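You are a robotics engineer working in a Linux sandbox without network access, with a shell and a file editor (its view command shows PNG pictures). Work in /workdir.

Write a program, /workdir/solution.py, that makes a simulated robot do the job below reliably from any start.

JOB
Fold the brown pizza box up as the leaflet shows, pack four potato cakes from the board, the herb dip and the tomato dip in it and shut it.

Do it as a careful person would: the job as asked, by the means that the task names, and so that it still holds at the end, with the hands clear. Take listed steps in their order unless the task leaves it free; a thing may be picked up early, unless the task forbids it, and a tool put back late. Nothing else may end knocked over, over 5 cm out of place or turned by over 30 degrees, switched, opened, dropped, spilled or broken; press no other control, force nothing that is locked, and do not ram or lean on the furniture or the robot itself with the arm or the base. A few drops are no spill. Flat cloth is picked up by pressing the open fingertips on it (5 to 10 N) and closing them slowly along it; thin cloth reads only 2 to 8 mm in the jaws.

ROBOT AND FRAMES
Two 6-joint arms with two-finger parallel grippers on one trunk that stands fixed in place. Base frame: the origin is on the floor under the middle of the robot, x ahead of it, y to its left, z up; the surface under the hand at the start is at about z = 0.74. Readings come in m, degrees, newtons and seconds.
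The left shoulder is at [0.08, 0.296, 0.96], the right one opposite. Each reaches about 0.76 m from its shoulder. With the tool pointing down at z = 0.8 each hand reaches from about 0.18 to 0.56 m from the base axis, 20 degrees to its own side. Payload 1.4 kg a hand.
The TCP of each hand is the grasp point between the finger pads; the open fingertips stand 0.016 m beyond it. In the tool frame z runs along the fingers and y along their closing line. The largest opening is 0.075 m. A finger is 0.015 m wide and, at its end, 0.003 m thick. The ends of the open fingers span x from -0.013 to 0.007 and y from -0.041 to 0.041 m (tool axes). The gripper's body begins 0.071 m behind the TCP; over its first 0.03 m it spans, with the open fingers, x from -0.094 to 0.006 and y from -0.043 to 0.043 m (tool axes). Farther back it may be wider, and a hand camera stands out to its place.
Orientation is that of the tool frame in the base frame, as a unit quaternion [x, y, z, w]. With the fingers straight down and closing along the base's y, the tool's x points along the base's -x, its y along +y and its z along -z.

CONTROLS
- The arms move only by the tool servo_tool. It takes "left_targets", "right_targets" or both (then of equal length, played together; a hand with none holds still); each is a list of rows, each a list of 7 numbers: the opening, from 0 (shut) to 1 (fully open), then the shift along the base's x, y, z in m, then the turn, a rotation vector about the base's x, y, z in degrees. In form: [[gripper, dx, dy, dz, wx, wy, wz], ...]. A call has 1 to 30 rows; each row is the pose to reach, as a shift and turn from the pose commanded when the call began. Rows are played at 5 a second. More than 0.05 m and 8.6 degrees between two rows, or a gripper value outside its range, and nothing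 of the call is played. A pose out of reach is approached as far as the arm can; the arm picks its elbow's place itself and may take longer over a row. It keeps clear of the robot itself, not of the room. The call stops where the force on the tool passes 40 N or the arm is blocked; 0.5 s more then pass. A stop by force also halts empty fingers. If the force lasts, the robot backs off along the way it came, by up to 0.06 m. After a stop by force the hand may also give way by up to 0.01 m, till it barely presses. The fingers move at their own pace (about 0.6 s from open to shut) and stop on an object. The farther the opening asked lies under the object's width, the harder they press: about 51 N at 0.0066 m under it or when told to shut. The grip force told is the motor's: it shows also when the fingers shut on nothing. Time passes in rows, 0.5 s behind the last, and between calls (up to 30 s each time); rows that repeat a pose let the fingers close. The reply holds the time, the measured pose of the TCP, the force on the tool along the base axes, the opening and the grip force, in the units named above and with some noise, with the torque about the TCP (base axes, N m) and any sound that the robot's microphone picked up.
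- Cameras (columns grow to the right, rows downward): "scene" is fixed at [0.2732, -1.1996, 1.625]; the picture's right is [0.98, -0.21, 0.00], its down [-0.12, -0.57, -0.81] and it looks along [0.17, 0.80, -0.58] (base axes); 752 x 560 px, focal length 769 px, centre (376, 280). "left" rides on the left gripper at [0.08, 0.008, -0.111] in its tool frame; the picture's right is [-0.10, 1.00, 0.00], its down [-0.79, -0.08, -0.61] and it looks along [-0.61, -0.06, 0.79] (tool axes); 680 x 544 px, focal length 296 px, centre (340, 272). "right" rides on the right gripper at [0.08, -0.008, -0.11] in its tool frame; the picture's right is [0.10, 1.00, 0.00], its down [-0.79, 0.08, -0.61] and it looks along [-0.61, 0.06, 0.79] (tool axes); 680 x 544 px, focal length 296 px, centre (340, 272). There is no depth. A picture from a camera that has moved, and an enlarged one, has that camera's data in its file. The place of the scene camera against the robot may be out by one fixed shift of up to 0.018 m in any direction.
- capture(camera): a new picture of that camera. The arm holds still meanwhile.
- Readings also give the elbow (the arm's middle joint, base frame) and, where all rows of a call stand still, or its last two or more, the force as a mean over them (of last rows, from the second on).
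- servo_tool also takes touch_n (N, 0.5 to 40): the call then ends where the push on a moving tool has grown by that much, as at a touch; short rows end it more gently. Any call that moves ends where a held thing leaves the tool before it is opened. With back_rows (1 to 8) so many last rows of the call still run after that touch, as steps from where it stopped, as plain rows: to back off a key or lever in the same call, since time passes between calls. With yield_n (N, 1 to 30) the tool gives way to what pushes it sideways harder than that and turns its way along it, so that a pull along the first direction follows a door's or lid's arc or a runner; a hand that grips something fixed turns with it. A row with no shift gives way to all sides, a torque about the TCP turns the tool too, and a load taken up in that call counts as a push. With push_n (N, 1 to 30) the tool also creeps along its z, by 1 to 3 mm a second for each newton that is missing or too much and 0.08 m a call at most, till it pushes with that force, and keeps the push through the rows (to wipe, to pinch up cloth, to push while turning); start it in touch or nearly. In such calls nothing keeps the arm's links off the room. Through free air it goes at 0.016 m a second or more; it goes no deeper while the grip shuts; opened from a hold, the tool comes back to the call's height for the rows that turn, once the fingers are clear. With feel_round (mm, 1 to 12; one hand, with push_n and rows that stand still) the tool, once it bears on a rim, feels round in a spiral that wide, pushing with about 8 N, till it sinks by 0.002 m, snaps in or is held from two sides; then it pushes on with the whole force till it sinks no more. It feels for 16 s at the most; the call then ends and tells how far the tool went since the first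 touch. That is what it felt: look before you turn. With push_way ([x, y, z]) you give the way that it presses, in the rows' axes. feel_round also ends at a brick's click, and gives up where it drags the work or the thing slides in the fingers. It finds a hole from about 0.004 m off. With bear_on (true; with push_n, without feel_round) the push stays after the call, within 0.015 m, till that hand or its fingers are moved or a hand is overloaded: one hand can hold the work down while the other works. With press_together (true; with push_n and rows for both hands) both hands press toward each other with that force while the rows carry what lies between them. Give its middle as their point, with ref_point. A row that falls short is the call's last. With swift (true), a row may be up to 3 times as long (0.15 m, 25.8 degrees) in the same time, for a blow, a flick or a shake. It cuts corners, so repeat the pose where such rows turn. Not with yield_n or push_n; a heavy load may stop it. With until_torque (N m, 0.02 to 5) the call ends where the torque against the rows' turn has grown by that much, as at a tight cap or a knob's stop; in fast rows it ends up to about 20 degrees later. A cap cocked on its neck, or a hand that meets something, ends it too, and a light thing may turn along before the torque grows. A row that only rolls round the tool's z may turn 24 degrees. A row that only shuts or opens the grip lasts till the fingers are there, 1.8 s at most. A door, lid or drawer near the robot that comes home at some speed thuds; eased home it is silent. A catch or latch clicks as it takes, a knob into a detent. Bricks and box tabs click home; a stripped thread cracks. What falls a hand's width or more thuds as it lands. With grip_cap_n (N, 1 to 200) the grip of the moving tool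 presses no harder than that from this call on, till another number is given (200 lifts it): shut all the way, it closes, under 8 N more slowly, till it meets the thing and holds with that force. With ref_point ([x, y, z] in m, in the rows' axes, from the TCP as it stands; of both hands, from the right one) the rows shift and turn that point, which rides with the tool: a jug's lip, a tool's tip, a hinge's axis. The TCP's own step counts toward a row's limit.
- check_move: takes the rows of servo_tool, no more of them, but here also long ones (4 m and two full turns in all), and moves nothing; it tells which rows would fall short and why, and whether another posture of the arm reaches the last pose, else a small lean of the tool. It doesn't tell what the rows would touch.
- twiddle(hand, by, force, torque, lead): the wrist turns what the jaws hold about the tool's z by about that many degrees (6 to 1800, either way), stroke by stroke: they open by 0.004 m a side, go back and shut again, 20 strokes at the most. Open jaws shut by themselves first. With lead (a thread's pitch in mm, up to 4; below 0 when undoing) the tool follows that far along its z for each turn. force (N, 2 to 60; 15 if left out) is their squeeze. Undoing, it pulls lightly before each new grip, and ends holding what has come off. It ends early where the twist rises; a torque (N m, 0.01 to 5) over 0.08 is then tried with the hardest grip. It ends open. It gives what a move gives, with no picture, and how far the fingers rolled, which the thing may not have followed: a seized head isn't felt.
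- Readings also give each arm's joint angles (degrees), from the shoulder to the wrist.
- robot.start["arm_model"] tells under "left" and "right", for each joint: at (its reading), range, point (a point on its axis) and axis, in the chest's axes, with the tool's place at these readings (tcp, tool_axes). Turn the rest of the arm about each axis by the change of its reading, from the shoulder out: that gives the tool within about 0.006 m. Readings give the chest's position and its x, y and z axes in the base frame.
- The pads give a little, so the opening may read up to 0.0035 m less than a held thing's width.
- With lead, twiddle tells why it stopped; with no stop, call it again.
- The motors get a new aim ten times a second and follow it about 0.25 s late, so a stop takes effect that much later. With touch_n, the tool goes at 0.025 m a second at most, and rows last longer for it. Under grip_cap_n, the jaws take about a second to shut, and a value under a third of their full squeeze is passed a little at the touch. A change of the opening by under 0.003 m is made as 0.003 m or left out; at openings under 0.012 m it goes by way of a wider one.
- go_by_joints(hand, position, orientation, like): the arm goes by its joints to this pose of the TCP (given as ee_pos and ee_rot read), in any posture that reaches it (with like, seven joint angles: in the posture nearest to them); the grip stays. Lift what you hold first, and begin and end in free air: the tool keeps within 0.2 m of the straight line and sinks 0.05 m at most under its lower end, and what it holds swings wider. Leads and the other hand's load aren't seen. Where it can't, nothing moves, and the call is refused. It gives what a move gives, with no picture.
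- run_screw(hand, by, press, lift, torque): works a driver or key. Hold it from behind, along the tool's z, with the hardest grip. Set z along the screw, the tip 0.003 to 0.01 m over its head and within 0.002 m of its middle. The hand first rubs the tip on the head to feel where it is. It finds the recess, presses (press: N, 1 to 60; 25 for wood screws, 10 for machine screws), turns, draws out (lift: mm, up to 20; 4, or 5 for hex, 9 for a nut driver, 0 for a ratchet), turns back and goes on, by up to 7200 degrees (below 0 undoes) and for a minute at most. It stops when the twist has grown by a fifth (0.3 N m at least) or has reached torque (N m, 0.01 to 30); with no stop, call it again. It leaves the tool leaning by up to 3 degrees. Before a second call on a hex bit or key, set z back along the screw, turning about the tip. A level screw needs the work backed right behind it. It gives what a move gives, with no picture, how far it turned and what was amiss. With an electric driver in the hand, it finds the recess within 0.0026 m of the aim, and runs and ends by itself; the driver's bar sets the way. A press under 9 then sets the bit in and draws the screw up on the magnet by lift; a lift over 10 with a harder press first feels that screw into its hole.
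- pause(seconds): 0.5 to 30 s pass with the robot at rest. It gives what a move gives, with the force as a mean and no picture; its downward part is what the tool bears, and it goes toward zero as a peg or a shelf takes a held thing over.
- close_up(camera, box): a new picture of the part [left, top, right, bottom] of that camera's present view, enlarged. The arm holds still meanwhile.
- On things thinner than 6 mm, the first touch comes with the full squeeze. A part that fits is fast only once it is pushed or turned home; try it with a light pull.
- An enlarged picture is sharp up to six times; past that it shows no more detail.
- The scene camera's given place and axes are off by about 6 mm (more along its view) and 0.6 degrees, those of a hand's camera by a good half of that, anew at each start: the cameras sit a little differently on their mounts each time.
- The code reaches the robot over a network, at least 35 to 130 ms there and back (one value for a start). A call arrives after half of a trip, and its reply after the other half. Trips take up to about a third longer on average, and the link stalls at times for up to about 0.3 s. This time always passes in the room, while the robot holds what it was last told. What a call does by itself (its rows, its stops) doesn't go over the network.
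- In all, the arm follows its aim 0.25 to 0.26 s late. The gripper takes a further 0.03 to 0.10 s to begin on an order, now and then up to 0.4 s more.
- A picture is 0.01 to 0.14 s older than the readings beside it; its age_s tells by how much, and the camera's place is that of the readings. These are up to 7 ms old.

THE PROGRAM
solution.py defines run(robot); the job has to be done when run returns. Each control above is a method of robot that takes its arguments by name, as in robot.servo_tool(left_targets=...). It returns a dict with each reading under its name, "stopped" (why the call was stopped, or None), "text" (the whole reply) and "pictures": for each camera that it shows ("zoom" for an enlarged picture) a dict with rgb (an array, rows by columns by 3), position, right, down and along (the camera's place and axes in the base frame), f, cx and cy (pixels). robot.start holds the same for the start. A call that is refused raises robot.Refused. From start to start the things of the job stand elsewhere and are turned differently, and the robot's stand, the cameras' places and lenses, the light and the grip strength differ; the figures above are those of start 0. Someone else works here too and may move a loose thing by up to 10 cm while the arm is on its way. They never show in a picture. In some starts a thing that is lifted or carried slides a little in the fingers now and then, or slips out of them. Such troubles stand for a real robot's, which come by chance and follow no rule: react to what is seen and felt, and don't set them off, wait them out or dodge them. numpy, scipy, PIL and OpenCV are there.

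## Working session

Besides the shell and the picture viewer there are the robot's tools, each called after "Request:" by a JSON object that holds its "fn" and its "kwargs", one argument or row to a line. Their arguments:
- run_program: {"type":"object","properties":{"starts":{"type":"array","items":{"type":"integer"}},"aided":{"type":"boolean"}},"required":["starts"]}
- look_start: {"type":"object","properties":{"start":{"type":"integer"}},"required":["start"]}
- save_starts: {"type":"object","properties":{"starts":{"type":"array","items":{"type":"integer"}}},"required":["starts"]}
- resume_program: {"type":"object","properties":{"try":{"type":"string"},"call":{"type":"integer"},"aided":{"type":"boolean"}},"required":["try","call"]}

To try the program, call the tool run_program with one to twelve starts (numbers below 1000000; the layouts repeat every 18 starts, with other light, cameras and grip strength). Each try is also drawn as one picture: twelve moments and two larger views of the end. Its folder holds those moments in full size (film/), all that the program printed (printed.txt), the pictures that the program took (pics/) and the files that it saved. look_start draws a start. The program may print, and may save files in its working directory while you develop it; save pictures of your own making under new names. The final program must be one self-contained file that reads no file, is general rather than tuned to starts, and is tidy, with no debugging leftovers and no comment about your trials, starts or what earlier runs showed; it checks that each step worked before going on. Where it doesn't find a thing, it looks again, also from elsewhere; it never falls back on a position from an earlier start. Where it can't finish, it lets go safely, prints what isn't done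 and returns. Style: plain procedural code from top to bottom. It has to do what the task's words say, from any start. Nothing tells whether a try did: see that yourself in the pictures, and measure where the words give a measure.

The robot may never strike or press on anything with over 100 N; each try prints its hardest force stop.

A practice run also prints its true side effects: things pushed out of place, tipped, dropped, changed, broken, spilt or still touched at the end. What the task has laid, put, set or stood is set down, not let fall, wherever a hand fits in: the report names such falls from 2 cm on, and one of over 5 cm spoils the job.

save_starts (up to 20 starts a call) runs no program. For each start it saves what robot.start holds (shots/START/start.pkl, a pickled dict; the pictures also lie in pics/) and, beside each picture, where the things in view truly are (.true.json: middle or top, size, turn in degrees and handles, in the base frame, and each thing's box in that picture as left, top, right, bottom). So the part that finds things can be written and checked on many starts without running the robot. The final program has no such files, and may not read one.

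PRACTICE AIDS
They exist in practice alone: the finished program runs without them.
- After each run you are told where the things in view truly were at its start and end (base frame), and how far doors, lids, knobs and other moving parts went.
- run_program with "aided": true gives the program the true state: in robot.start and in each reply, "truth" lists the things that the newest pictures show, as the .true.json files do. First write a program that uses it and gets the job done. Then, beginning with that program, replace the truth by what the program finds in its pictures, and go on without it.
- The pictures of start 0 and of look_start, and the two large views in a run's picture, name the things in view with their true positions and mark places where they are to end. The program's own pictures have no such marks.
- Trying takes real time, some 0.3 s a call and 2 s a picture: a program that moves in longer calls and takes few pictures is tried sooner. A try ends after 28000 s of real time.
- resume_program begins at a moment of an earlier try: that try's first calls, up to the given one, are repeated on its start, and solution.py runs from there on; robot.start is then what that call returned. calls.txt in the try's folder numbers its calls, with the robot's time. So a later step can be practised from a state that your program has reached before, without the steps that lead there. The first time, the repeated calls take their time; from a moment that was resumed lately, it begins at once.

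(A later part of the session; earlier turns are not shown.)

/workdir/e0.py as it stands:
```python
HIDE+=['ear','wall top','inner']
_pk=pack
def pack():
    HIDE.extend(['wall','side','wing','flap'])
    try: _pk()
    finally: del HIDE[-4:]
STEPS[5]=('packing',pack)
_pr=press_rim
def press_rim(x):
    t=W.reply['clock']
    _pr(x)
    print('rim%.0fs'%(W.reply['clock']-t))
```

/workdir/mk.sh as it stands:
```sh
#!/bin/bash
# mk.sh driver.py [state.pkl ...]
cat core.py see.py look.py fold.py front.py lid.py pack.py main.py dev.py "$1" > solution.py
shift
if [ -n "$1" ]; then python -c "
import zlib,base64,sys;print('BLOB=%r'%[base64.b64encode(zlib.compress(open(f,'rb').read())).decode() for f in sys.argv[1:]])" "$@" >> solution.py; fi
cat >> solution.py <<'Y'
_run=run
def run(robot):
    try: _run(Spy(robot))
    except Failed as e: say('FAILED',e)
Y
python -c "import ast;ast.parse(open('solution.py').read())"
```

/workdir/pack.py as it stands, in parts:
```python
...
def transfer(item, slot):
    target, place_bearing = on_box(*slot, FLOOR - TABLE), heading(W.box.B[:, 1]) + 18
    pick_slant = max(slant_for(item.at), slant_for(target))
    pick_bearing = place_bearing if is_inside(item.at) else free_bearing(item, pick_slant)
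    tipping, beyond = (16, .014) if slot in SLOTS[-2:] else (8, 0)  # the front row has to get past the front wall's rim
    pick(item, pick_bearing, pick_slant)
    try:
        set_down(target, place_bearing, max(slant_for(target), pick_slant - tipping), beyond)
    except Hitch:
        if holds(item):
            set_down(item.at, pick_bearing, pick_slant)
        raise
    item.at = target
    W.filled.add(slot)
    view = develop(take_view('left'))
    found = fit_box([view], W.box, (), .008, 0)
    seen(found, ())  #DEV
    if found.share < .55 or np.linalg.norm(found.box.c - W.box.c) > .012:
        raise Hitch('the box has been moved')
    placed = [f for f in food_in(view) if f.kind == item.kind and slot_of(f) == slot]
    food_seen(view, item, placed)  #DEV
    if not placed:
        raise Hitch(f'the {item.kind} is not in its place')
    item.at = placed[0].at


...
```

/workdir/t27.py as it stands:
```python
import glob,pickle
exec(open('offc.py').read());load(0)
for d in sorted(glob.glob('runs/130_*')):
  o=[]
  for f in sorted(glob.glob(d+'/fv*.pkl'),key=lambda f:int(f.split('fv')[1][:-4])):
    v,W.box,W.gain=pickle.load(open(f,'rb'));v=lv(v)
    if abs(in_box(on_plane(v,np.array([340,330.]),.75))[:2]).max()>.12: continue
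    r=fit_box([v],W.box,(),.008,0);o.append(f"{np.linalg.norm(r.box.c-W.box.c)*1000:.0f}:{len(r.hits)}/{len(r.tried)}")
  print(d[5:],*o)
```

```bash
cd /workdir && sed -i 's/340,330\./340,170./' t27.py && python t27.py
```

```text
130_start38 1:96/114 8:47/52 1:95/102 1:57/64 1:149/161 2:105/148
130_start40 1:119/120 2:53/67 1:98/101 9:49/69 1:148/161 1:111/147
130_start43 0:113/113 7:48/50 1:94/95 0:51/54 0:148/174 0:107/143
130_start45 1:128/128 2:66/67 1:99/101 9:50/62 1:138/170 0:111/145
130_start46 1:128/131 1:57/61 2:99/101 1:55/57 1:128/155
130_start47 1:127/132 2:53/73 2:100/105 2:58/63 1:153/160 2:152/177
130_start48 1:110/114 8:48/52 1:96/99 1:59/66 1:147/182 0:131/151
130_start50 1:114/116 2:54/66 1:93/99 2:53/61 2:133/171 1:124/153
130_start52 0:115/128 1:64/73 1:88/101 9:47/62 1:129/167 1:121/147
130_start53 1:115/117 8:47/51 2:95/98 12:86/113 0:155/172 1:106/148
```

```bash
cd /workdir && sed -i "s/np.linalg.norm(found.box.c - W.box.c) > .012:/np.linalg.norm(found.box.c - W.box.c) > .015:/" pack.py && cat front.py lid.py
```

```text
# ---------------------------------------------------------------- the front wall

FRONT = ['front wall', 'wall top', 'inner wall']
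# Stages of the roll: the front wall's angle, the inner wall's angle to it, how far out on it the fingertip bears, the hand's tilt and the jaws' spare width.
ROLL = [(64, 30, .035, 50, .03), (78, 40, .032, 52, .025), (82, 60, .037, 52, .01), (84, 72, .037, 44, .006), (85, 84, .033, 36, .005), (85, 96, .032, 28, .004),
        (86, 108, .032, 20, .004), (87, 120, .035, 12, .004), (88, 132, .039, 6, .004), (89, 146, .04, 2, .003), (90, 160, .039, 0, .002)]


def hold_down(h, spot, press):
    R = easier(h, spot, hand_turn(W.box.B[:, 1] * (1 if h == 'left' else -1), 1, 0, 22))
    reach_over(h, spot, R, .002, height=.1)
    move(h, way(spot + UP * .015, R, 0), way(n=1), way(spot + UP * .003, n=2), way(push=-press * UP, n=4))


def front_pose(point, tilt, w=0, push=(0, 0), x=.055, slant=22):
    """The left hand with its inner fingertip at this point (outward, up) from the front crease."""
    out = -W.box.B[:, 1]
    return way(on_box(x, -.1015 - point[0], HALF + point[1]), hand_turn(out, 1, slant, -tilt), w / .075, push[0] * out + push[1] * UP, ref=tip(w / .075, -1), step=.012)


def along_and_off(angle):
    """Directions (outward, up) along a panel that is raised so far, and away from its outer face."""
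    a = np.radians(angle)
    return np.array([np.cos(a), np.sin(a)]), np.array([np.sin(a), -np.cos(a)])


def roll_pose(wall, curl, reach, tilt, spare, gap=0, press=0):
    """The left hand with its inner fingertip on the inner wall, or a gap off it, and the outer one behind the front wall."""
    (front, behind), (top, _), (inner, off) = map(along_and_off, wall + np.array([0, np.interp(curl, (0, 125, 180), (0, 22, 60)), curl]))
    point = .051 * front + .0069 * top + reach * inner + off * (HALF + .003 * max(0, np.cos(np.radians(tilt - wall - curl))))
    w = np.clip((HALF - point @ behind) / np.sin(np.radians(wall + tilt)) + spare, 0, .068)
    return front_pose(point + gap * off, tilt, w, press * (inner * .7 * (115 < curl < 150) - off))


def scoop_front():
    """While the right hand holds the box down, the left lifts the front wall by the inner wall, then gets under it and stands it up."""
    def pose(angle, press):
        along, off = along_and_off(angle)
        return front_pose(.04 * along + .004 * off, 45, push=-press * off)

    start, curl = front_pose((.122, .01), 42), W.box.angle['wall top'] + W.box.angle['inner wall']
    hold_down('right', on_box(.035, .025), 15)
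    reach_over('left', start.at, start.R, 0, start.ref, .08)
    move('left', start, way(n=2), front_pose((.09, .012), 42, push=(-1, .5)), grip_cap_n=40)
    if W.box.angle['front wall'] < 15:
        for wall in (12, 25, 38, 50):
            move('left', roll_pose(wall, max(48, curl + 18), .025, 45, -.1, press=3.5), way(n=1))
            rp(f'lift{wall} e{sq((W.box.B.T@(true_pose("left")[0]-W.arm["left"].p)*1000).round().astype(int))}', 'left')  #DEV
            trim('left', .6)
        trim('left', 0)
        move('left', roll_pose(25, curl, .03, 45, -.1), front_pose((.1, .03), 42), front_pose((.085, .006), 42))
    move('left', front_pose((.065, .005), 43, push=(-.5, 0)), way(n=1), front_pose((.04, .006), 45, push=(-1, 0)), way(n=1))
    rp('under', 'left')  #DEV
    if (fingertip('left') - on_box(0, -.1015)) @ W.box.B[:, 1] < -.049:
        raise Hitch('the fingers did not get under the front wall')
    for angle in (30, 50, 68, 80, 87, 87):
        move('left', pose(angle, 4), way(n=1))
        rp(f'scoop{angle} e{sq((W.box.B.T@(true_pose("left")[0]-W.arm["left"].p)*1000).round().astype(int))}', 'left')  #DEV
        trim('left', .6)
    trim('left', 0)
    move('left', pose(65, 1), pose(45, 0), front_pose((.06, .03), 45), front_pose((.085, .05), 45), front_pose((.11, .11), 45))


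def stand_front(wall):
    """Push the front wall upright with the outer finger, so that an inner wall that is curled already passes over the ears."""
    def pose(angle, gap=0, back=0, press=0):
        tilt = np.interp(angle, (55, 85), (50, 40))
        (along, off), (across, behind) = along_and_off(angle), along_and_off(180 - tilt)
        return front_pose(.036 * along + (.002 + gap) * off + .075 * across + back * behind, tilt, .075, -press * off)

    start = pose(wall, .008, .05)
    reach_over('left', start.at, start.R, .075, start.ref, .04)
    move('left', start, way(n=2), pose(wall, .006), grip_cap_n=40)
    for angle in (65, 76, 85):
        move('left', pose(angle, press=3), way(n=1))
        rp(f'stand{angle}', 'left')  #DEV
        trim('left', .6)


def roll_front():
    """The left hand rolls the inner wall over the ears and pinches it to the front wall; the right holds the box, then presses the rim."""
    wall, curl = W.box.angle['front wall'], min(88, W.box.angle['wall top'] + W.box.angle['inner wall'])
    stages = [(w, max(c, curl + 4), *rest) for w, c, *rest in ROLL if (c > 90 if curl > 65 else w > min(wall, 80))]
    hold_down('right', on_box(.035, .025), 15)
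    if curl > 65:
        stand_front(wall)
    else:
        start = roll_pose(wall, curl, .036, 50, .04, .018)
        reach_over('left', start.at, start.R, start.g * .075, start.ref, .06)
        move('left', start, way(n=2), grip_cap_n=40)
    for stage in stages:
        move('left', roll_pose(*stage, press=np.clip(1.5 + (stage[1] - curl) / 14, 0, 6)), way(n=1))
        if stage[1]>60: rp(f'roll{stage[:2]} e{sq((W.box.B.T@(true_pose("left")[0]-W.arm["left"].p)*1000).round().astype(int))}', 'left')  #DEV
        if stage[1] < 150:
            trim('left', .6)
    trim('left', 0)
    move('left', front_pose((-.003, .021), 0, 0, (0, -3)), way(n=16), grip_cap_n=35)
    rp('pinch', 'left')  #DEV
    if not .005 < width('left') < .02:
        raise Hitch('the inner wall is caught')
    find_rim(-.075)
    press_rim(-.075)


def find_rim(x):
    """Bring the right hand over the pinched wall and find its rim anew, as the box has given way a little."""
    h, inward = 'right', W.box.B[:, 1]
    R = max((tool(lean(-inward, 18), roll * W.box.B[:, 0]) for roll in (1, -1)), key=lambda R: R[:, 0] @ inward)
    move(h, way(push=0 * UP, n=3), way(W.arm[h].p + UP * .07))
    travel(h, on_box(x, -.085, .105), R, 0)
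    pinched = reshaped(W.box, {**dict.fromkeys(NAMES[1:7], 88), **dict(zip(FRONT, (90, 60, 120)))})
    found = fit([develop(take_view(h))], pinched, [.001, .003], np.r_[.008, .008, 3, [1.5] * 14], (20, 10, 5, 2.5))
    W.box = reshaped(found.box, W.box.angle)
    seen(found, ())  #DEV


def press_rim(x):
    """The right hand presses the tabs on the floor; the left, closing, slides them over their slots and, opening, lets them sink in."""
    h, clicks, spot = 'right', W.clicks, on_box(x, -.096, .058)
    move(h, way(spot + UP * .015), way(n=2))
    for press in (23, 26, 28, 30):
        move('left', way(g=.015 / .075, n=4))
        rp('opened', 'left')  #DEV
        move(h, way(spot, n=2), way(push=-5 * UP, n=2), way(push=-press * UP, n=3), way(n=2))
        rp('p15', h)  #DEV
        move('left', way(g=0, n=8), grip_cap_n=35)
        rp('closed', 'left')  #DEV
        with suppress(Hitch):
            move(h, way(push=-(press + 3) * UP, n=2), way(n=1))
        rp('more', h)  #DEV
        move('left', way(g=.015 / .075, n=6))
        rp('opened', 'left')  #DEV
        move(h, way(push=0 * UP, n=5), way(spot + UP * .008))
        rp('off', h)  #DEV
        if W.clicks > clicks:
            break
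    make_way()
    move('left', way(g=1, n=6))


def raise_front(x, y):
    for attempt in range(5):
        if W.box.angle['front wall'] > 34 - 2 * attempt:
            return
        place_box(x, y, -.1)
        try_to(scoop_front)
        W.box.angle['front wall'] = 45
        park('left')
        observe(-.13, FRONT[::2])
    raise Failed('the front wall does not stay up')


def latch_front(x, y):
    """Roll the inner wall in till the front wall stands by itself, which it does only with the tabs in their slots."""
    for attempt in range(5):
        if W.box.angle['front wall'] > 82:
            W.box.angle.update({**dict.fromkeys(NAMES[1:7], 89), **dict(zip(FRONT, (90, 80, 100)))})
            W.latched = True
            return
        place_box(x, y, -.1, .01)
        clicks = W.clicks
        try_to(roll_front)
        W.box.angle.update(zip(FRONT, (90, 80, 100) if W.clicks > clicks else (50, 25, 70)))
        park('left')
        observe(-.1, FRONT[:1] if W.clicks > clicks else FRONT)
    raise Failed('the front wall does not click home')


# ---------------------------------------------------------------- the lid

def pull_lid():
    """Pinch the lid's near wing and draw the lid up, far enough for its end to stay off the table."""
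    def pose(wall, lid, **k):
        a, t = np.radians([wall, wall + lid])
        point = on_box(.092, .1015 + .0535 * np.cos(a) + .075 * np.cos(t) - .02 * np.sin(t), HALF + .0535 * np.sin(a) + .075 * np.sin(t) + .02 * np.cos(t))
        return way(point, rot(across, (wall + lid) * .65 - 15) @ R, **k)

    h, across = 'right', W.box.B[:, 0]
    R = easier(h, on_box(.092, .23, .02), tool(-UP, across))
    start = pose(W.box.angle['back wall'], W.box.angle['lid'])
    reach_over(h, start.at, start.R, .04, height=.08)
    move(h, way(start.at + UP * .04, start.R, .5), start, way(n=1), way(g=0, n=6), grip_cap_n=30)
    rp('pinch', h)  #DEV
    move(h, *[pose(a, min(a * .5, 8 + a * .22), push=rot(across, a) @ UP * np.interp(a, (0, 17, 60), (0, 2, 3.5))) for a in np.linspace(W.box.angle['back wall'], 42, 10)], way(n=3))
    rp('pulled', h)  #DEV
    move(h, *[pose(a, a * .2, push=0 * UP) for a in np.linspace(42, 21, 4)], way(g=.5, n=3), way(pose(21, 0).at + UP * .12))
    W.box.angle['back wall'] = 10


def behind_lid(y, z, tilt, ahead=0, down=0):
    """The right hand's shut fingertips at this place of the box's middle plane, pointing to its front and pushing ahead and down."""
    back, point = W.box.B[:, 1], on_box(0, y, z)
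    slant = 25 if tilt > 30 else np.interp(W.box.c[0], (.33, .37), (13, 25))
    turns = [rot(back, slant) @ hand_turn(-back, 1, 0, t) for t in range(tilt, 8, -2)]
    return way(point, next((R for R in turns if room('right', point, R) > 2), turns[-1]), 0, -ahead * back - down * UP, step=.012)


def sweep(*path):
    move('right', *[behind_lid(*stage) for stage in path], way(n=1))
    rp('sweep', 'right')  #DEV


def get_behind_lid():
    """Bring the right hand round the lid's end and push the lid up till the back wall is nearly upright."""
    a = np.radians(W.box.angle['back wall'])
    end, z = .1015 + .2455 * np.cos(a), np.clip(.2455 * np.sin(a) - .05, .024, .08)
    start = behind_lid(min(.42, end + .11), .19, 20)
    travel('right', start.at, start.R, 0)
    if W.box.angle['back wall'] < 65:
        sweep((end + .08, z + .03, 35), (end + .04, z, 50), (end - .02, z, 55), (max(.18, end - .07), .09, 55, 1))
    sweep((.17, .09, 55, 2))


def lift_lid():
    """While the left hand holds the box down, the right creases the back wall upright."""
    hold_down('left', on_box(0, 0), 10)
    if W.box.angle['back wall'] < 12:
        pull_lid()
        rise('right', .16)
    get_behind_lid()
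    sweep((.12, .09, 55, 3), *[(.1, .09, 55, 3)] * 8)
    sweep((.2, .1, 55), (.36, .1, 40), (.42, .16, 20))
    move('left', way(push=0 * UP, n=3), way(on_box(0, -.03, .11)))


def raise_lid(x, y):
    for attempt in range(3):
        place_box(x, y, .1, .008)
        try_to(lift_lid)
        observe(0, ['lid'], 'left')
        if W.box.angle['back wall'] > 20:
            return park('right')
    raise Failed('the back wall does not stay up')


def fork(y, z, tilt, w, ahead=0, up=0):
    """The left hand astride the front wall, its inner fingertip at this place of the box's middle plane."""
    slant = np.clip((radius('left', on_box(0, -.08)) - .44) / .004, 0, 25)
    return front_pose((-.1015 - y, z - HALF), tilt, w, (-ahead, up), 0, slant)


def pinch_front():
    """Take the front wall in the left hand, and set the box back by as much as shutting it will push it towards the board."""
    move('left', fork(-.078, .034, 0, .04), way(n=1), way(g=0, n=5), grip_cap_n=35)
    rp('pinch', 'left')  #DEV
    if not .006 < width('left') < .02:
        raise Hitch('the front wall is not between the fingers')
    a, before = W.arm['left'], fingertip('left')
    move('left', way(a.p + a.R @ tip() + W.box.B[:, 1] * .022, step=.006), way(n=2))
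    W.box.c = W.box.c + (fingertip('left') - before) * [1, 1, 0]


def close_lid():
    """The right hand brings the lid down; the left steadies the front wall, then leads the flap in behind it like a shoehorn."""
    half_shut = W.box.angle['lid'] > 25
    start = fork(-.15, .11, 30, .04) if half_shut else fork(-.078, .11, 0, .04)
    reach_over('left', start.at, start.R, .04, start.ref, .01)
    move('left', start, way(n=2))
    if half_shut:
        move('left', fork(-.103, .075, 45, .04))
    else:
        pinch_front()
    get_behind_lid()
    sweep((.15, .1, 55, 2), (.1, .11, 55, 2), (.068, .105, 50, 2, 1))
    move('left', *[fork(-.083, .037, 0, .03), fork(-.083, .044, 30, .035)] * (not half_shut), fork(-.083, .047, 55, .04), way(n=1))
    rp('fork', 'left')  #DEV
    sweep((.035, .103, 40, 1, 1), (0, .094, 30, 0, 1))
    move('left', fork(-.085, .045, 42, .035, 1), way(n=1), fork(-.087, .043, 30, .035, 1), way(n=1), fork(-.0885, .042, 20, .035, 1), way(n=1))
    rp('steep', 'left')  #DEV
    sweep((-.02, .094, 30, 0, 4), (-.02, .085, 30, 0, 7), (-.02, .075, 30, 0, 10))
    move('left', fork(-.103, .075, 20, .035, -1, 2), fork(-.15, .11, 30, .035))
    press_lid()


def press_lid():
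    start = behind_lid(-.02, .075, 25)
    reach_over('right', start.at, start.R, 0, height=.06)
    sweep(*[(-.02, .056, 25, 0, 10)] * 6)
    sweep((-.02, .056, 25), (-.02, .08, 25), (.05, .14, 35), (.2, .15, 35))


def shut_lid():
    closed = 0
    for attempt in range(5):
        if closed > 165:
            park('left')
        try_to(press_lid if closed > 165 else close_lid)
        observe(-.16, ['lid'], 'left')
        closed = W.box.angle['back wall'] + W.box.angle['lid']
        if closed > 175:
            return
    raise Failed('the lid does not stay shut')
```

```bash
cd /workdir && ./mk.sh e0.py
```

```text
(no output)
```

Request:
{"fn": "run_program", "kwargs": {
  "starts": [54,58,62,66,70,74,55,57,59,63],
  "aided": true
}}

```text
start 54: the program ran to its end; ended at 1854 s after 1294 calls; force stops 4, the hardest at 40 N; side effects: none; picture: runs/135_start54/film.png
truly, at the start (base frame, m): brown pizza box middle [0.413, -0.176, 0.741], turned -142.0 degrees; potato cake middle [0.521, 0.133, 0.758], turned -109.0 degrees; brown pizza box inside top [0.414, -0.177, 0.743], turned -142.0 degrees; potato cake middle [0.547, 0.215, 0.758], turned -39.0 degrees; potato cake middle [0.464, 0.244, 0.758], turned 101.0 degrees; potato cake middle [0.439, 0.162, 0.758], turned 31.0 degrees; herb dip middle [0.353, 0.19, 0.761], turned 71.0 degrees; tomato dip middle [0.381, 0.272, 0.761], turned 71.0 degrees; board middle [0.45, 0.202, 0.744], turned 71.0 degrees; brown pizza box inner wall middle [0.299, -0.031, 0.741], turned to 0.0 degrees (shut 90.0, open 0.0); brown pizza box wall top middle [0.317, -0.053, 0.741], turned to -0.0 degrees (shut 90.0, open 0.0); brown pizza box front wall middle [0.335, -0.076, 0.741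], turned to -0.0 degrees (shut 90.0, open 0.0); brown pizza box right front ear middle [0.239, -0.151, 0.741], turned to -0.0 degrees (shut 90.0, open 0.0); brown pizza box left front ear middle [0.43, 0.0, 0.741], turned to -0.0 degrees (shut 90.0, open 0.0); brown pizza box right side middle [0.317, -0.251, 0.741], turned to 0.0 degrees (shut 90.0, open 0.0); brown pizza box left side middle [0.509, -0.1, 0.741], turned to 0.0 degrees (shut 90.0, open 0.0)
truly, at the end (base frame, m): board middle [0.45, 0.202, 0.744], turned 71.0 degrees; brown pizza box wall top middle [0.397, 0.021, 0.793], turned to 84.0 degrees (shut 90.0, open 0.0); brown pizza box front wall middle [0.397, 0.024, 0.767], turned to 89.5 degrees (shut 90.0, open 0.0); brown pizza box inner wall middle [0.398, 0.017, 0.768], turned to 95.1 degrees (shut 90.0, open 0.0); brown pizza box back wall middle [0.408, -0.18, 0.767], turned to 87.6 degrees (shut 90.0, open 0.0)
truly, parts that move: brown pizza box inner wall turns from 90 (shut) to 0 (open) degrees: 0 at the start, -1.3 to 121.7 on the way, 95.1 at the end; brown pizza box wall top turns from 90 (shut) to 0 (open) degrees: -0 at the start, -0 to 87.6 on the way, 84 at the end; brown pizza box front wall turns from 90 (shut) to 0 (open) degrees: -0 at the start, -1 to 90.9 on the way, 89.5 at the end; brown pizza box right front ear turns from 90 (shut) to 0 (open) degrees: -0 at the start, -1.3 to 163.9 on the way, 89.6 at the end; brown pizza box left front ear turns from 90 (shut) to 0 (open) degrees: -0 at the start, -27.8 to 161.2 on the way, 89.6 at the end; brown pizza box right side turns from 90 (shut) to 0 (open) degrees: 0 at the start, 0 to 125 on the way, 89.6 at the end; brown pizza box left side turns from 90 (shut)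 to 0 (open) degrees: 0 at the start, 0 to 148 on the way, 89.6 at the end; brown pizza box right back ear turns from 90 (shut) to 0 (open) degrees: 0 at the start, -1.3 to 162 on the way, 89.5 at the end
food 79; up 512; in 610; wall 750; wings 1063; lid 1114; packing 1252; box 1289;

start 58: the program ran to its end; ended at 1689 s after 1186 calls; force stops 0; side effects: none; picture: runs/135_start58/film.png
truly, at the start (base frame, m): brown pizza box middle [0.509, -0.236, 0.741], turned 158.0 degrees; potato cake middle [0.569, 0.151, 0.758], turned -22.0 degrees; brown pizza box inside top [0.509, -0.237, 0.743], turned 158.0 degrees; potato cake middle [0.482, 0.069, 0.758], turned 48.0 degrees; potato cake middle [0.568, 0.065, 0.758], turned -92.0 degrees; potato cake middle [0.481, 0.155, 0.758], turned 118.0 degrees; herb dip middle [0.391, 0.071, 0.761], turned 88.0 degrees; tomato dip middle [0.393, 0.157, 0.761], turned 88.0 degrees; brown pizza box right side middle [0.396, -0.189, 0.741], turned to 0.0 degrees (shut 90.0, open 0.0); brown pizza box right front ear middle [0.445, -0.071, 0.741], turned to -0.0 degrees (shut 90.0, open 0.0); board middle [0.48, 0.111, 0.744], turned 88.0 degrees; brown pizza box right back ear middle [0.348, -0.306, 0.741], turned to 0.0 degrees (shut 90.0, open 0.0); brown pizza box front wall middle [0.558, -0.118, 0.741], turned to -0.0 degrees (shut 90.0, open 0.0); brown pizza box wall top middle [0.569, -0.091, 0.741], turned to -0.0 degrees (shut 90.0, open 0.0); brown pizza box inner wall middle [0.58, -0.065, 0.741], turned to 0.0 degrees (shut 90.0, open 0.0); brown pizza box back wall middle [0.461, -0.353, 0.741], turned to -0.0 degrees (shut 90.0, open 0.0)
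truly, at the end (base frame, m): board middle [0.48, 0.111, 0.744], turned 88.0 degrees; brown pizza box wall top middle [0.394, 0.005, 0.793], turned to 85.4 degrees (shut 90.0, open 0.0); brown pizza box front wall middle [0.394, 0.008, 0.767], turned to 89.4 degrees (shut 90.0, open 0.0); brown pizza box lid flap middle [0.395, -0.004, 0.784], turned to 89.6 degrees (shut 90.0, open 0.0); brown pizza box back wall middle [0.417, -0.195, 0.767], turned to 87.2 degrees (shut 90.0, open 0.0)
truly, parts that move: brown pizza box right side turns from 90 (shut) to 0 (open) degrees: 0 at the start, 0 to 128.8 on the way, 90.1 at the end; brown pizza box right front ear turns from 90 (shut) to 0 (open) degrees: -0 at the start, -0.9 to 164.1 on the way, 89.6 at the end; brown pizza box right back ear turns from 90 (shut) to 0 (open) degrees: 0 at the start, -0.1 to 162.6 on the way, 89.4 at the end; brown pizza box front wall turns from 90 (shut) to 0 (open) degrees: -0 at the start, -0.9 to 91.1 on the way, 89.4 at the end; brown pizza box wall top turns from 90 (shut) to 0 (open) degrees: -0 at the start, -0 to 89.6 on the way, 85.4 at the end; brown pizza box inner wall turns from 90 (shut) to 0 (open) degrees: 0 at the start, 0 to 121.3 on the way, 93.8 at the end; brown pizza box back wall turns from 90 (shut) to 0 (open) degrees: -0 at the start, -0.4 to 90.5 on the way, 87.2 at the end; brown pizza box lid flap turns from 90 (shut) to 0 (open) degrees: 0 at the start, 0 to 101 on the way, 89.6 at the end
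food 79; up 399; in 511; wall 682; wings 954; lid 1006; packing 1144; box 1181;

start 62: the program ran to its end; ended at 1802 s after 1281 calls; force stops 0; side effects: none; picture: runs/135_start62/film.png
truly, at the start (base frame, m): brown pizza box middle [0.493, -0.147, 0.741], turned -161.0 degrees; potato cake middle [0.434, 0.154, 0.758], turned 156.0 degrees; brown pizza box inside top [0.493, -0.149, 0.743], turned -161.0 degrees; potato cake middle [0.524, 0.234, 0.758], turned -134.0 degrees; potato cake middle [0.522, 0.148, 0.758], turned -64.0 degrees; potato cake middle [0.438, 0.24, 0.758], turned 86.0 degrees; herb dip middle [0.615, 0.229, 0.761], turned -94.0 degrees; tomato dip middle [0.61, 0.143, 0.761], turned -94.0 degrees; brown pizza box right front ear middle [0.336, -0.066, 0.741], turned to -0.0 degrees (shut 90.0, open 0.0); brown pizza box right side middle [0.377, -0.187, 0.741], turned to 0.0 degrees (shut 90.0, open 0.0); brown pizza box front wall middle [0.452, -0.027, 0.741], turned to -0.0 degrees (shut 90.0, open 0.0); brown pizza box wall top middle [0.442, 0.001, 0.741], turned to -0.0 degrees (shut 90.0, open 0.0); brown pizza box inner wall middle [0.433, 0.027, 0.741], turned to 0.0 degrees (shut 90.0, open 0.0); brown pizza box right back ear middle [0.418, -0.307, 0.741], turned to 0.0 degrees (shut 90.0, open 0.0); brown pizza box left front ear middle [0.567, 0.013, 0.741], turned to -0.0 degrees (shut 90.0, open 0.0); brown pizza box left side middle [0.608, -0.108, 0.741], turned to 0.0 degrees (shut 90.0, open 0.0)
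truly, at the end (base frame, m): brown pizza box middle [0.406, -0.078, 0.741], turned -176.0 degrees; board middle [0.525, 0.191, 0.744], turned -94.0 degrees; brown pizza box wall top middle [0.398, 0.02, 0.793], turned to 84.0 degrees (shut 90.0, open 0.0); brown pizza box front wall middle [0.398, 0.024, 0.767], turned to 89.5 degrees (shut 90.0, open 0.0); brown pizza box inner wall middle [0.398, 0.017, 0.768], turned to 96.3 degrees (shut 90.0, open 0.0); brown pizza box lid flap middle [0.399, 0.013, 0.77], turned to 86.2 degrees (shut 90.0, open 0.0); brown pizza box back wall middle [0.413, -0.18, 0.767], turned to 87.9 degrees (shut 90.0, open 0.0)
truly, parts that move: brown pizza box right front ear turns from 90 (shut) to 0 (open) degrees: -0 at the start, -0.7 to 164 on the way, 89.6 at the end; brown pizza box right side turns from 90 (shut) to 0 (open) degrees: 0 at the start, 0 to 121.8 on the way, 89.9 at the end; brown pizza box front wall turns from 90 (shut) to 0 (open) degrees: -0 at the start, -0.9 to 90.6 on the way, 89.5 at the end; brown pizza box wall top turns from 90 (shut) to 0 (open) degrees: -0 at the start, -0 to 89.1 on the way, 84 at the end; brown pizza box inner wall turns from 90 (shut) to 0 (open) degrees: 0 at the start, 0 to 122.9 on the way, 96.3 at the end; brown pizza box right back ear turns from 90 (shut) to 0 (open) degrees: 0 at the start, -0.7 to 163.5 on the way, 89.5 at the end; brown pizza box left front ear turns from 90 (shut) to 0 (open) degrees: -0 at the start, -29.6 to 156.8 on the way, 89.6 at the end; brown pizza box left side turns from 90 (shut) to 0 (open) degrees: 0 at the start, 0 to 148.5 on the way, 89.3 at the end
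food 79; up 417; in 517; wall 759; wings 1047; lid 1097; packing 1238; box 1276;

start 66: the program ran to its end; ended at 1896 s after 1274 calls; force stops 0; side effects: none; picture: runs/135_start66/film.png
truly, at the start (base frame, m): brown pizza box middle [0.483, -0.223, 0.741], turned 167.0 degrees; potato cake middle [0.544, 0.108, 0.758], turned -79.0 degrees; brown pizza box inside top [0.483, -0.225, 0.743], turned 167.0 degrees; potato cake middle [0.525, 0.192, 0.758], turned -9.0 degrees; potato cake middle [0.438, 0.176, 0.758], turned 131.0 degrees; potato cake middle [0.458, 0.092, 0.758], turned 61.0 degrees; herb dip middle [0.369, 0.074, 0.761], turned 101.0 degrees; tomato dip middle [0.352, 0.158, 0.761], turned 101.0 degrees; brown pizza box right side middle [0.364, -0.196, 0.741], turned to 0.0 degrees (shut 90.0, open 0.0); brown pizza box right front ear middle [0.393, -0.072, 0.741], turned to -0.0 degrees (shut 90.0, open 0.0); board middle [0.447, 0.133, 0.744], turned 101.0 degrees; brown pizza box right back ear middle [0.336, -0.32, 0.741], turned to 0.0 degrees (shut 90.0, open 0.0); brown pizza box front wall middle [0.511, -0.099, 0.741], turned to -0.0 degrees (shut 90.0, open 0.0); brown pizza box wall top middle [0.518, -0.071, 0.741], turned to -0.0 degrees (shut 90.0, open 0.0); brown pizza box inner wall middle [0.524, -0.043, 0.741], turned to 0.0 degrees (shut 90.0, open 0.0); brown pizza box back wall middle [0.455, -0.348, 0.741], turned to -0.0 degrees (shut 90.0, open 0.0)
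truly, at the end (base frame, m): board middle [0.447, 0.133, 0.744], turned 101.0 degrees; brown pizza box wall top middle [0.403, 0.007, 0.793], turned to 79.7 degrees (shut 90.0, open 0.0); brown pizza box front wall middle [0.402, 0.01, 0.767], turned to 89.6 degrees (shut 90.0, open 0.0); brown pizza box inner wall middle [0.403, 0.003, 0.769], turned to 99.6 degrees (shut 90.0, open 0.0); brown pizza box back wall middle [0.426, -0.193, 0.767], turned to 87.6 degrees (shut 90.0, open 0.0)
truly, parts that move: brown pizza box right side turns from 90 (shut) to 0 (open) degrees: 0 at the start, 0 to 91.9 on the way, 89.7 at the end; brown pizza box right front ear turns from 90 (shut) to 0 (open) degrees: -0 at the start, -1.3 to 162.2 on the way, 89.6 at the end; brown pizza box right back ear turns from 90 (shut) to 0 (open) degrees: 0 at the start, -1.3 to 162.4 on the way, 89.5 at the end; brown pizza box front wall turns from 90 (shut) to 0 (open) degrees: -0 at the start, -0.9 to 90.9 on the way, 89.6 at the end; brown pizza box wall top turns from 90 (shut) to 0 (open) degrees: -0 at the start, -0 to 82.4 on the way, 79.7 at the end; brown pizza box inner wall turns from 90 (shut) to 0 (open) degrees: 0 at the start, -1.2 to 121.3 on the way, 99.6 at the end; brown pizza box back wall turns from 90 (shut) to 0 (open) degrees: -0 at the start, -0.2 to 90.5 on the way, 87.6 at the end; brown pizza box left side turns from 90 (shut) to 0 (open) degrees: 0 at the start, 0 to 148.4 on the way, 89.6 at the end
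food 79; up 493; in 593; wall 724; wings 1060; lid 1094; packing 1232; box 1269;

start 70: the program ran to its end; ended at 1661 s after 1217 calls; force stops 0; side effects: none; picture: runs/135_start70/film.png
truly, at the start (base frame, m): brown pizza box middle [0.386, -0.291, 0.741], turned 171.0 degrees; potato cake middle [0.356, 0.113, 0.758], turned -140.0 degrees; brown pizza box inside top [0.386, -0.293, 0.743], turned 171.0 degrees; potato cake middle [0.271, 0.13, 0.758], turned 80.0 degrees; potato cake middle [0.344, 0.028, 0.758], turned -70.0 degrees; potato cake middle [0.257, 0.045, 0.758], turned 150.0 degrees; herb dip middle [0.446, 0.098, 0.761], turned -100.0 degrees; tomato dip middle [0.43, 0.013, 0.761], turned -100.0 degrees; board middle [0.352, 0.072, 0.744], turned -100.0 degrees; brown pizza box right front ear middle [0.284, -0.147, 0.741], turned to -0.0 degrees (shut 90.0, open 0.0); brown pizza box front wall middle [0.405, -0.165, 0.741], turned to -0.0 degrees (shut 90.0, open 0.0); brown pizza box right side middle [0.265, -0.273, 0.741], turned to 0.0 degrees (shut 90.0, open 0.0); brown pizza box wall top middle [0.409, -0.137, 0.741], turned to -0.0 degrees (shut 90.0, open 0.0); brown pizza box inner wall middle [0.414, -0.109, 0.741], turned to 0.0 degrees (shut 90.0, open 0.0); brown pizza box left front ear middle [0.526, -0.183, 0.741], turned to -0.0 degrees (shut 90.0, open 0.0); brown pizza box left side middle [0.507, -0.309, 0.741], turned to 0.0 degrees (shut 90.0, open 0.0)
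truly, at the end (base frame, m): brown pizza box middle [0.454, -0.316, 0.741], turned 177.0 degrees; potato cake middle [0.356, 0.113, 0.758], turned -140.0 degrees; brown pizza box inside top [0.454, -0.318, 0.743], turned 177.0 degrees; potato cake middle [0.271, 0.13, 0.758], turned 80.0 degrees; potato cake middle [0.344, 0.028, 0.758], turned -70.0 degrees; potato cake middle [0.257, 0.045, 0.758], turned 150.0 degrees; herb dip middle [0.446, 0.098, 0.761], turned -100.0 degrees; tomato dip middle [0.43, 0.013, 0.761], turned -100.0 degrees; brown pizza box right lid wing middle [0.327, -0.562, 0.742], turned to 0.6 degrees (shut 90.0, open 0.0); brown pizza box right back ear middle [0.325, -0.435, 0.744], turned to 0.3 degrees (shut 90.0, open 0.0); brown pizza box lid middle [0.439, -0.565, 0.742], turned to -0.0 degrees (shut 90.0, open 0.0); brown pizza box back wall middle [0.446, -0.443, 0.742], turned to 0.0 degrees (shut 90.0, open 0.0); brown pizza box lid flap middle [0.432, -0.682, 0.742], turned to 0.0 degrees (shut 90.0, open 0.0); brown pizza box right side middle [0.332, -0.309, 0.744], turned to 4.6 degrees (shut 90.0, open 0.0); board middle [0.352, 0.072, 0.744], turned -100.0 degrees; brown pizza box left lid wing middle [0.551, -0.575, 0.742], turned to 0.0 degrees (shut 90.0, open 0.0)
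truly, parts that move: brown pizza box right front ear turns from 90 (shut) to 0 (open) degrees: -0 at the start, -0.3 to 0.2 on the way, 0 at the end; brown pizza box front wall turns from 90 (shut) to 0 (open) degrees: -0 at the start, -0.2 to 0.4 on the way, 0.1 at the end; brown pizza box right side turns from 90 (shut) to 0 (open) degrees: 0 at the start, 0 to 6.6 on the way, 4.6 at the end; brown pizza box wall top turns from 90 (shut) to 0 (open) degrees: -0 at the start, -0.8 to 8.5 on the way, 0.1 at the end; brown pizza box inner wall turns from 90 (shut) to 0 (open) degrees: 0 at the start, 0 to 60.4 on the way, 25.5 at the end; brown pizza box left front ear turns from 90 (shut) to 0 (open) degrees: -0 at the start, -0 to 0.3 on the way, 0.3 at the end; brown pizza box left side turns from 90 (shut) to 0 (open) degrees: 0 at the start, 0 to 0.1 on the way, 0.1 at the end; brown pizza box right back ear turns from 90 (shut) to 0 (open) degrees: 0 at the start, 0 to 0.3 on the way, 0.3 at the end
food 79; FAILED the near side does not stay up

start 74: the program ran to its end; ended at 1712 s after 1156 calls; force stops 0; side effects: herb dip was let fall 3 cm into its place; picture: runs/135_start74/film.png
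truly, at the start (base frame, m): brown pizza box middle [0.472, -0.199, 0.741], turned 180.0 degrees; potato cake middle [0.529, 0.287, 0.758], turned 1.0 degrees; brown pizza box inside top [0.472, -0.2, 0.743], turned 180.0 degrees; potato cake middle [0.529, 0.2, 0.758], turned 141.0 degrees; potato cake middle [0.443, 0.284, 0.758], turned 71.0 degrees; potato cake middle [0.443, 0.196, 0.758], turned -149.0 degrees; herb dip middle [0.531, 0.109, 0.761], turned -179.0 degrees; tomato dip middle [0.445, 0.108, 0.761], turned -179.0 degrees; brown pizza box right front ear middle [0.351, -0.07, 0.741], turned to -0.0 degrees (shut 90.0, open 0.0); brown pizza box right side middle [0.35, -0.198, 0.741], turned to 0.0 degrees (shut 90.0, open 0.0); board middle [0.487, 0.196, 0.744], turned -179.0 degrees; brown pizza box front wall middle [0.473, -0.071, 0.741], turned to -0.0 degrees (shut 90.0, open 0.0); brown pizza box wall top middle [0.474, -0.042, 0.741], turned to -0.0 degrees (shut 90.0, open 0.0); brown pizza box inner wall middle [0.474, -0.014, 0.741], turned to 0.0 degrees (shut 90.0, open 0.0); brown pizza box right back ear middle [0.35, -0.324, 0.741], turned to 0.0 degrees (shut 90.0, open 0.0); brown pizza box left front ear middle [0.595, -0.072, 0.741], turned to -0.0 degrees (shut 90.0, open 0.0)
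truly, at the end (base frame, m): brown pizza box middle [0.395, -0.075, 0.741], turned -178.0 degrees; potato cake middle [0.431, -0.131, 0.753], turned 4.0 degrees; brown pizza box inside top [0.395, -0.077, 0.743], turned -178.0 degrees; potato cake middle [0.356, -0.131, 0.753], turned 156.0 degrees; potato cake middle [0.355, -0.077, 0.753], turned -66.0 degrees; potato cake middle [0.424, -0.023, 0.753], turned 83.0 degrees; herb dip middle [0.356, 0.044, 0.76], turned 176.0 degrees; tomato dip middle [0.426, -0.073, 0.756], turned 139.0 degrees; brown pizza box lid flap middle [0.406, -0.393, 0.881], turned to 51.9 degrees (shut 90.0, open 0.0); brown pizza box right lid wing middle [0.311, -0.302, 0.833], turned to 91.0 degrees (shut 90.0, open 0.0); brown pizza box lid middle [0.403, -0.305, 0.813], turned to -1.3 degrees (shut 90.0, open 0.0); board middle [0.487, 0.196, 0.744], turned -179.0 degrees; brown pizza box left lid wing middle [0.495, -0.295, 0.833], turned to 90.1 degrees (shut 90.0, open 0.0); brown pizza box wall top middle [0.391, 0.024, 0.793], turned to 84.5 degrees (shut 90.0, open 0.0); brown pizza box front wall middle [0.391, 0.027, 0.767], turned to 89.5 degrees (shut 90.0, open 0.0); brown pizza box right back ear middle [0.33, -0.176, 0.767], turned to 88.5 degrees (shut 90.0, open 0.0)
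truly, parts that move: brown pizza box right front ear turns from 90 (shut) to 0 (open) degrees: -0 at the start, -0.8 to 163.5 on the way, 89.6 at the end; brown pizza box right side turns from 90 (shut) to 0 (open) degrees: 0 at the start, 0 to 130.1 on the way, 89.2 at the end; brown pizza box front wall turns from 90 (shut) to 0 (open) degrees: -0 at the start, -0.5 to 90.7 on the way, 89.5 at the end; brown pizza box wall top turns from 90 (shut) to 0 (open) degrees: -0 at the start, -0.2 to 85.1 on the way, 84.5 at the end; brown pizza box inner wall turns from 90 (shut) to 0 (open) degrees: 0 at the start, 0 to 122.7 on the way, 94.7 at the end; brown pizza box right back ear turns from 90 (shut) to 0 (open) degrees: 0 at the start, -0.8 to 163.2 on the way, 88.5 at the end; brown pizza box left front ear turns from 90 (shut) to 0 (open) degrees: -0 at the start, -27.8 to 156.9 on the way, 89.6 at the end; brown pizza box right lid wing turns from 90 (shut) to 0 (open) degrees: 0 at the start, 0 to 129.5 on the way, 91 at the end
food 79; up 365; in 463; wall 602; wings 924; lid 974; FAILED some of the food is not found

start 55: the program ran to its end; ended at 1805 s after 1287 calls; force stops 1, the hardest at 40 N; side effects: none; picture: runs/135_start55/film.png
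truly, at the start (base frame, m): brown pizza box middle [0.497, -0.201, 0.741], turned -149.0 degrees; potato cake middle [0.464, 0.222, 0.758], turned 80.0 degrees; brown pizza box inside top [0.498, -0.203, 0.743], turned -149.0 degrees; potato cake middle [0.45, 0.137, 0.758], turned 150.0 degrees; potato cake middle [0.537, 0.12, 0.758], turned -70.0 degrees; potato cake middle [0.549, 0.205, 0.758], turned -140.0 degrees; herb dip middle [0.639, 0.19, 0.761], turned -100.0 degrees; tomato dip middle [0.623, 0.105, 0.761], turned -100.0 degrees; brown pizza box right front ear middle [0.327, -0.155, 0.741], turned to -0.0 degrees (shut 90.0, open 0.0); brown pizza box wall top middle [0.416, -0.068, 0.741], turned to -0.0 degrees (shut 90.0, open 0.0); brown pizza box inner wall middle [0.401, -0.043, 0.741], turned to 0.0 degrees (shut 90.0, open 0.0); brown pizza box front wall middle [0.431, -0.092, 0.741], turned to -0.0 degrees (shut 90.0, open 0.0); brown pizza box right side middle [0.393, -0.264, 0.741], turned to 0.0 degrees (shut 90.0, open 0.0); board middle [0.545, 0.163, 0.744], turned -100.0 degrees; brown pizza box left front ear middle [0.535, -0.029, 0.741], turned to -0.0 degrees (shut 90.0, open 0.0); brown pizza box right back ear middle [0.458, -0.373, 0.741], turned to 0.0 degrees (shut 90.0, open 0.0)
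truly, at the end (base frame, m): board middle [0.545, 0.163, 0.744], turned -100.0 degrees; brown pizza box wall top middle [0.392, 0.018, 0.793], turned to 85.0 degrees (shut 90.0, open 0.0); brown pizza box front wall middle [0.391, 0.021, 0.767], turned to 89.5 degrees (shut 90.0, open 0.0); brown pizza box inner wall middle [0.392, 0.014, 0.768], turned to 94.8 degrees (shut 90.0, open 0.0); brown pizza box back wall middle [0.41, -0.183, 0.767], turned to 87.6 degrees (shut 90.0, open 0.0)
truly, parts that move: brown pizza box right front ear turns from 90 (shut) to 0 (open) degrees: -0 at the start, -1.2 to 164.5 on the way, 89.6 at the end; brown pizza box wall top turns from 90 (shut) to 0 (open) degrees: -0 at the start, -0 to 87.7 on the way, 85 at the end; brown pizza box inner wall turns from 90 (shut) to 0 (open) degrees: 0 at the start, -0.9 to 121.9 on the way, 94.8 at the end; brown pizza box front wall turns from 90 (shut) to 0 (open) degrees: -0 at the start, -1 to 90.6 on the way, 89.5 at the end; brown pizza box right side turns from 90 (shut) to 0 (open) degrees: 0 at the start, 0 to 123.5 on the way, 90.2 at the end; brown pizza box left front ear turns from 90 (shut) to 0 (open) degrees: -0 at the start, -27.8 to 161.1 on the way, 89.6 at the end; brown pizza box right back ear turns from 90 (shut) to 0 (open) degrees: 0 at the start, -1.4 to 161.8 on the way, 89.5 at the end; brown pizza box left side turns from 90 (shut) to 0 (open) degrees: 0 at the start, 0 to 147.7 on the way, 89.6 at the end
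food 79; up 426; in 526; wall 769; wings 1058; lid 1111; packing 1249; box 1283;

start 57: the program ran to its end; ended at 1838 s after 1242 calls; force stops 0; side effects: none; picture: runs/135_start57/film.png
truly, at the start (base frame, m): brown pizza box middle [0.457, -0.194, 0.741], turned 170.0 degrees; potato cake middle [0.482, 0.121, 0.758], turned -156.0 degrees; brown pizza box inside top [0.457, -0.195, 0.743], turned 170.0 degrees; potato cake middle [0.421, 0.182, 0.758], turned 134.0 degrees; potato cake middle [0.485, 0.242, 0.758], turned -86.0 degrees; potato cake middle [0.546, 0.181, 0.758], turned -16.0 degrees; herb dip middle [0.55, 0.305, 0.761], turned -46.0 degrees; tomato dip middle [0.609, 0.243, 0.761], turned -46.0 degrees; brown pizza box right front ear middle [0.359, -0.047, 0.741], turned to -0.0 degrees (shut 90.0, open 0.0); brown pizza box right side middle [0.337, -0.173, 0.741], turned to 0.0 degrees (shut 90.0, open 0.0); board middle [0.516, 0.213, 0.744], turned -46.0 degrees; brown pizza box front wall middle [0.479, -0.068, 0.741], turned to -0.0 degrees (shut 90.0, open 0.0); brown pizza box wall top middle [0.484, -0.04, 0.741], turned to -0.0 degrees (shut 90.0, open 0.0); brown pizza box inner wall middle [0.489, -0.012, 0.741], turned to 0.0 degrees (shut 90.0, open 0.0); brown pizza box right back ear middle [0.316, -0.298, 0.741], turned to 0.0 degrees (shut 90.0, open 0.0); brown pizza box back wall middle [0.436, -0.319, 0.741], turned to -0.0 degrees (shut 90.0, open 0.0)
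truly, at the end (base frame, m): board middle [0.516, 0.213, 0.744], turned -46.0 degrees; brown pizza box wall top middle [0.386, 0.018, 0.793], turned to 81.0 degrees (shut 90.0, open 0.0); brown pizza box front wall middle [0.386, 0.022, 0.767], turned to 89.5 degrees (shut 90.0, open 0.0); brown pizza box inner wall middle [0.387, 0.015, 0.768], turned to 98.4 degrees (shut 90.0, open 0.0); brown pizza box back wall middle [0.401, -0.182, 0.767], turned to 87.6 degrees (shut 90.0, open 0.0)
truly, parts that move: brown pizza box right front ear turns from 90 (shut) to 0 (open) degrees: -0 at the start, -2.3 to 163.9 on the way, 89.6 at the end; brown pizza box right side turns from 90 (shut) to 0 (open) degrees: 0 at the start, 0 to 99.6 on the way, 90.2 at the end; brown pizza box front wall turns from 90 (shut) to 0 (open) degrees: -0 at the start, -1.5 to 90.6 on the way, 89.5 at the end; brown pizza box wall top turns from 90 (shut) to 0 (open) degrees: -0 at the start, -0 to 83.8 on the way, 81 at the end; brown pizza box inner wall turns from 90 (shut) to 0 (open) degrees: 0 at the start, -1.2 to 118.3 on the way, 98.4 at the end; brown pizza box right back ear turns from 90 (shut) to 0 (open) degrees: 0 at the start, -2.3 to 161.2 on the way, 89.5 at the end; brown pizza box back wall turns from 90 (shut) to 0 (open) degrees: -0 at the start, -0.3 to 90.5 on the way, 87.6 at the end; brown pizza box right lid wing turns from 90 (shut) to 0 (open) degrees: 0 at the start, 0 to 129.1 on the way, 90.6 at the end
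food 79; up 505; in 605; wall 732; wings 1008; lid 1058; packing 1199; box 1237;

start 59: the program ran to its end; ended at 1753 s after 1159 calls; force stops 0; side effects: none; picture: runs/135_start59/film.png
truly, at the start (base frame, m): brown pizza box middle [0.463, -0.121, 0.741], turned 173.0 degrees; potato cake middle [0.554, 0.169, 0.758], turned -106.0 degrees; brown pizza box inside top [0.463, -0.123, 0.743], turned 173.0 degrees; potato cake middle [0.468, 0.16, 0.758], turned -176.0 degrees; potato cake middle [0.463, 0.247, 0.758], turned -36.0 degrees; potato cake middle [0.548, 0.256, 0.758], turned 34.0 degrees; herb dip middle [0.455, 0.338, 0.761], turned 4.0 degrees; tomato dip middle [0.541, 0.344, 0.761], turned 4.0 degrees; brown pizza box right side middle [0.342, -0.107, 0.741], turned to 0.0 degrees (shut 90.0, open 0.0); brown pizza box right front ear middle [0.357, 0.02, 0.741], turned to -0.0 degrees (shut 90.0, open 0.0); brown pizza box right back ear middle [0.327, -0.233, 0.741], turned to 0.0 degrees (shut 90.0, open 0.0); brown pizza box front wall middle [0.478, 0.005, 0.741], turned to -0.0 degrees (shut 90.0, open 0.0); brown pizza box wall top middle [0.481, 0.034, 0.741], turned to -0.0 degrees (shut 90.0, open 0.0); brown pizza box back wall middle [0.449, -0.248, 0.741], turned to -0.0 degrees (shut 90.0, open 0.0); brown pizza box inner wall middle [0.485, 0.062, 0.741], turned to 0.0 degrees (shut 90.0, open 0.0); brown pizza box left side middle [0.585, -0.135, 0.741], turned to 0.0 degrees (shut 90.0, open 0.0)
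truly, at the end (base frame, m): board middle [0.505, 0.253, 0.744], turned 4.0 degrees; brown pizza box wall top middle [0.39, 0.029, 0.793], turned to 78.8 degrees (shut 90.0, open 0.0); brown pizza box front wall middle [0.39, 0.032, 0.767], turned to 89.6 degrees (shut 90.0, open 0.0); brown pizza box inner wall middle [0.39, 0.025, 0.769], turned to 100.2 degrees (shut 90.0, open 0.0)
truly, parts that move: brown pizza box right side turns from 90 (shut) to 0 (open) degrees: 0 at the start, 0 to 128.3 on the way, 90 at the end; brown pizza box right front ear turns from 90 (shut) to 0 (open) degrees: -0 at the start, -0.4 to 163.5 on the way, 89.6 at the end; brown pizza box right back ear turns from 90 (shut) to 0 (open) degrees: 0 at the start, -0.1 to 162.9 on the way, 89.5 at the end; brown pizza box front wall turns from 90 (shut) to 0 (open) degrees: -0 at the start, -1 to 90.6 on the way, 89.6 at the end; brown pizza box wall top turns from 90 (shut) to 0 (open) degrees: -0 at the start, -0 to 81.9 on the way, 78.8 at the end; brown pizza box back wall turns from 90 (shut) to 0 (open) degrees: -0 at the start, -0.5 to 90.5 on the way, 87.6 at the end; brown pizza box inner wall turns from 90 (shut) to 0 (open) degrees: 0 at the start, -1.2 to 126.8 on the way, 100.2 at the end; brown pizza box left side turns from 90 (shut) to 0 (open) degrees: 0 at the start, 0 to 148.8 on the way, 89.6 at the end
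food 79; up 393; in 491; wall 638; wings 899; lid 950; packing 1117; box 1154;

start 63: the program ran to its end; ended at 1862 s after 1268 calls; force stops 1, the hardest at 40 N; side effects: none; picture: runs/135_start63/film.png
truly, at the start (base frame, m): brown pizza box middle [0.489, -0.259, 0.741], turned 173.0 degrees; potato cake middle [0.404, 0.014, 0.758], turned 162.0 degrees; brown pizza box inside top [0.489, -0.261, 0.743], turned 173.0 degrees; potato cake middle [0.492, 0.016, 0.758], turned -58.0 degrees; potato cake middle [0.399, 0.1, 0.758], turned 92.0 degrees; potato cake middle [0.486, 0.101, 0.758], turned -128.0 degrees; herb dip middle [0.577, 0.105, 0.761], turned -88.0 degrees; tomato dip middle [0.58, 0.019, 0.761], turned -88.0 degrees; brown pizza box right front ear middle [0.384, -0.118, 0.741], turned to -0.0 degrees (shut 90.0, open 0.0); brown pizza box right side middle [0.368, -0.244, 0.741], turned to 0.0 degrees (shut 90.0, open 0.0); brown pizza box front wall middle [0.505, -0.133, 0.741], turned to -0.0 degrees (shut 90.0, open 0.0); brown pizza box wall top middle [0.509, -0.104, 0.741], turned to -0.0 degrees (shut 90.0, open 0.0); brown pizza box inner wall middle [0.512, -0.076, 0.741], turned to 0.0 degrees (shut 90.0, open 0.0); brown pizza box right back ear middle [0.352, -0.37, 0.741], turned to 0.0 degrees (shut 90.0, open 0.0); board middle [0.49, 0.059, 0.744], turned -88.0 degrees
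truly, at the end (base frame, m): brown pizza box back wall middle [0.348, -0.254, 0.767], turned to 87.6 degrees (shut 90.0, open 0.0); board middle [0.49, 0.059, 0.744], turned -88.0 degrees; brown pizza box right side middle [0.245, -0.158, 0.767], turned to 90.4 degrees (shut 90.0, open 0.0); brown pizza box lid middle [0.341, -0.158, 0.789], turned to 94.3 degrees (shut 90.0, open 0.0); brown pizza box wall top middle [0.334, -0.053, 0.793], turned to 84.3 degrees (shut 90.0, open 0.0); brown pizza box front wall middle [0.334, -0.05, 0.767], turned to 89.5 degrees (shut 90.0, open 0.0)
truly, parts that move: brown pizza box right front ear turns from 90 (shut) to 0 (open) degrees: -0 at the start, -1.5 to 163.1 on the way, 89.6 at the end; brown pizza box right side turns from 90 (shut) to 0 (open) degrees: 0 at the start, 0 to 125 on the way, 90.4 at the end; brown pizza box front wall turns from 90 (shut) to 0 (open) degrees: -0 at the start, -1 to 90.6 on the way, 89.5 at the end; brown pizza box wall top turns from 90 (shut) to 0 (open) degrees: -0 at the start, -0 to 87.8 on the way, 84.3 at the end; brown pizza box inner wall turns from 90 (shut) to 0 (open) degrees: 0 at the start, 0 to 126.6 on the way, 95 at the end; brown pizza box right back ear turns from 90 (shut) to 0 (open) degrees: 0 at the start, -1.5 to 162.5 on the way, 89.5 at the end; brown pizza box right lid wing turns from 90 (shut) to 0 (open) degrees: 0 at the start, 0 to 122.2 on the way, 90.7 at the end; brown pizza box lid flap turns from 90 (shut) to 0 (open) degrees: 0 at the start, 0 to 102.6 on the way, 85.3 at the end
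food 82; up 458; in 570; wall 709; wings 1032; lid 1083; packing 1224; box 1263;
```

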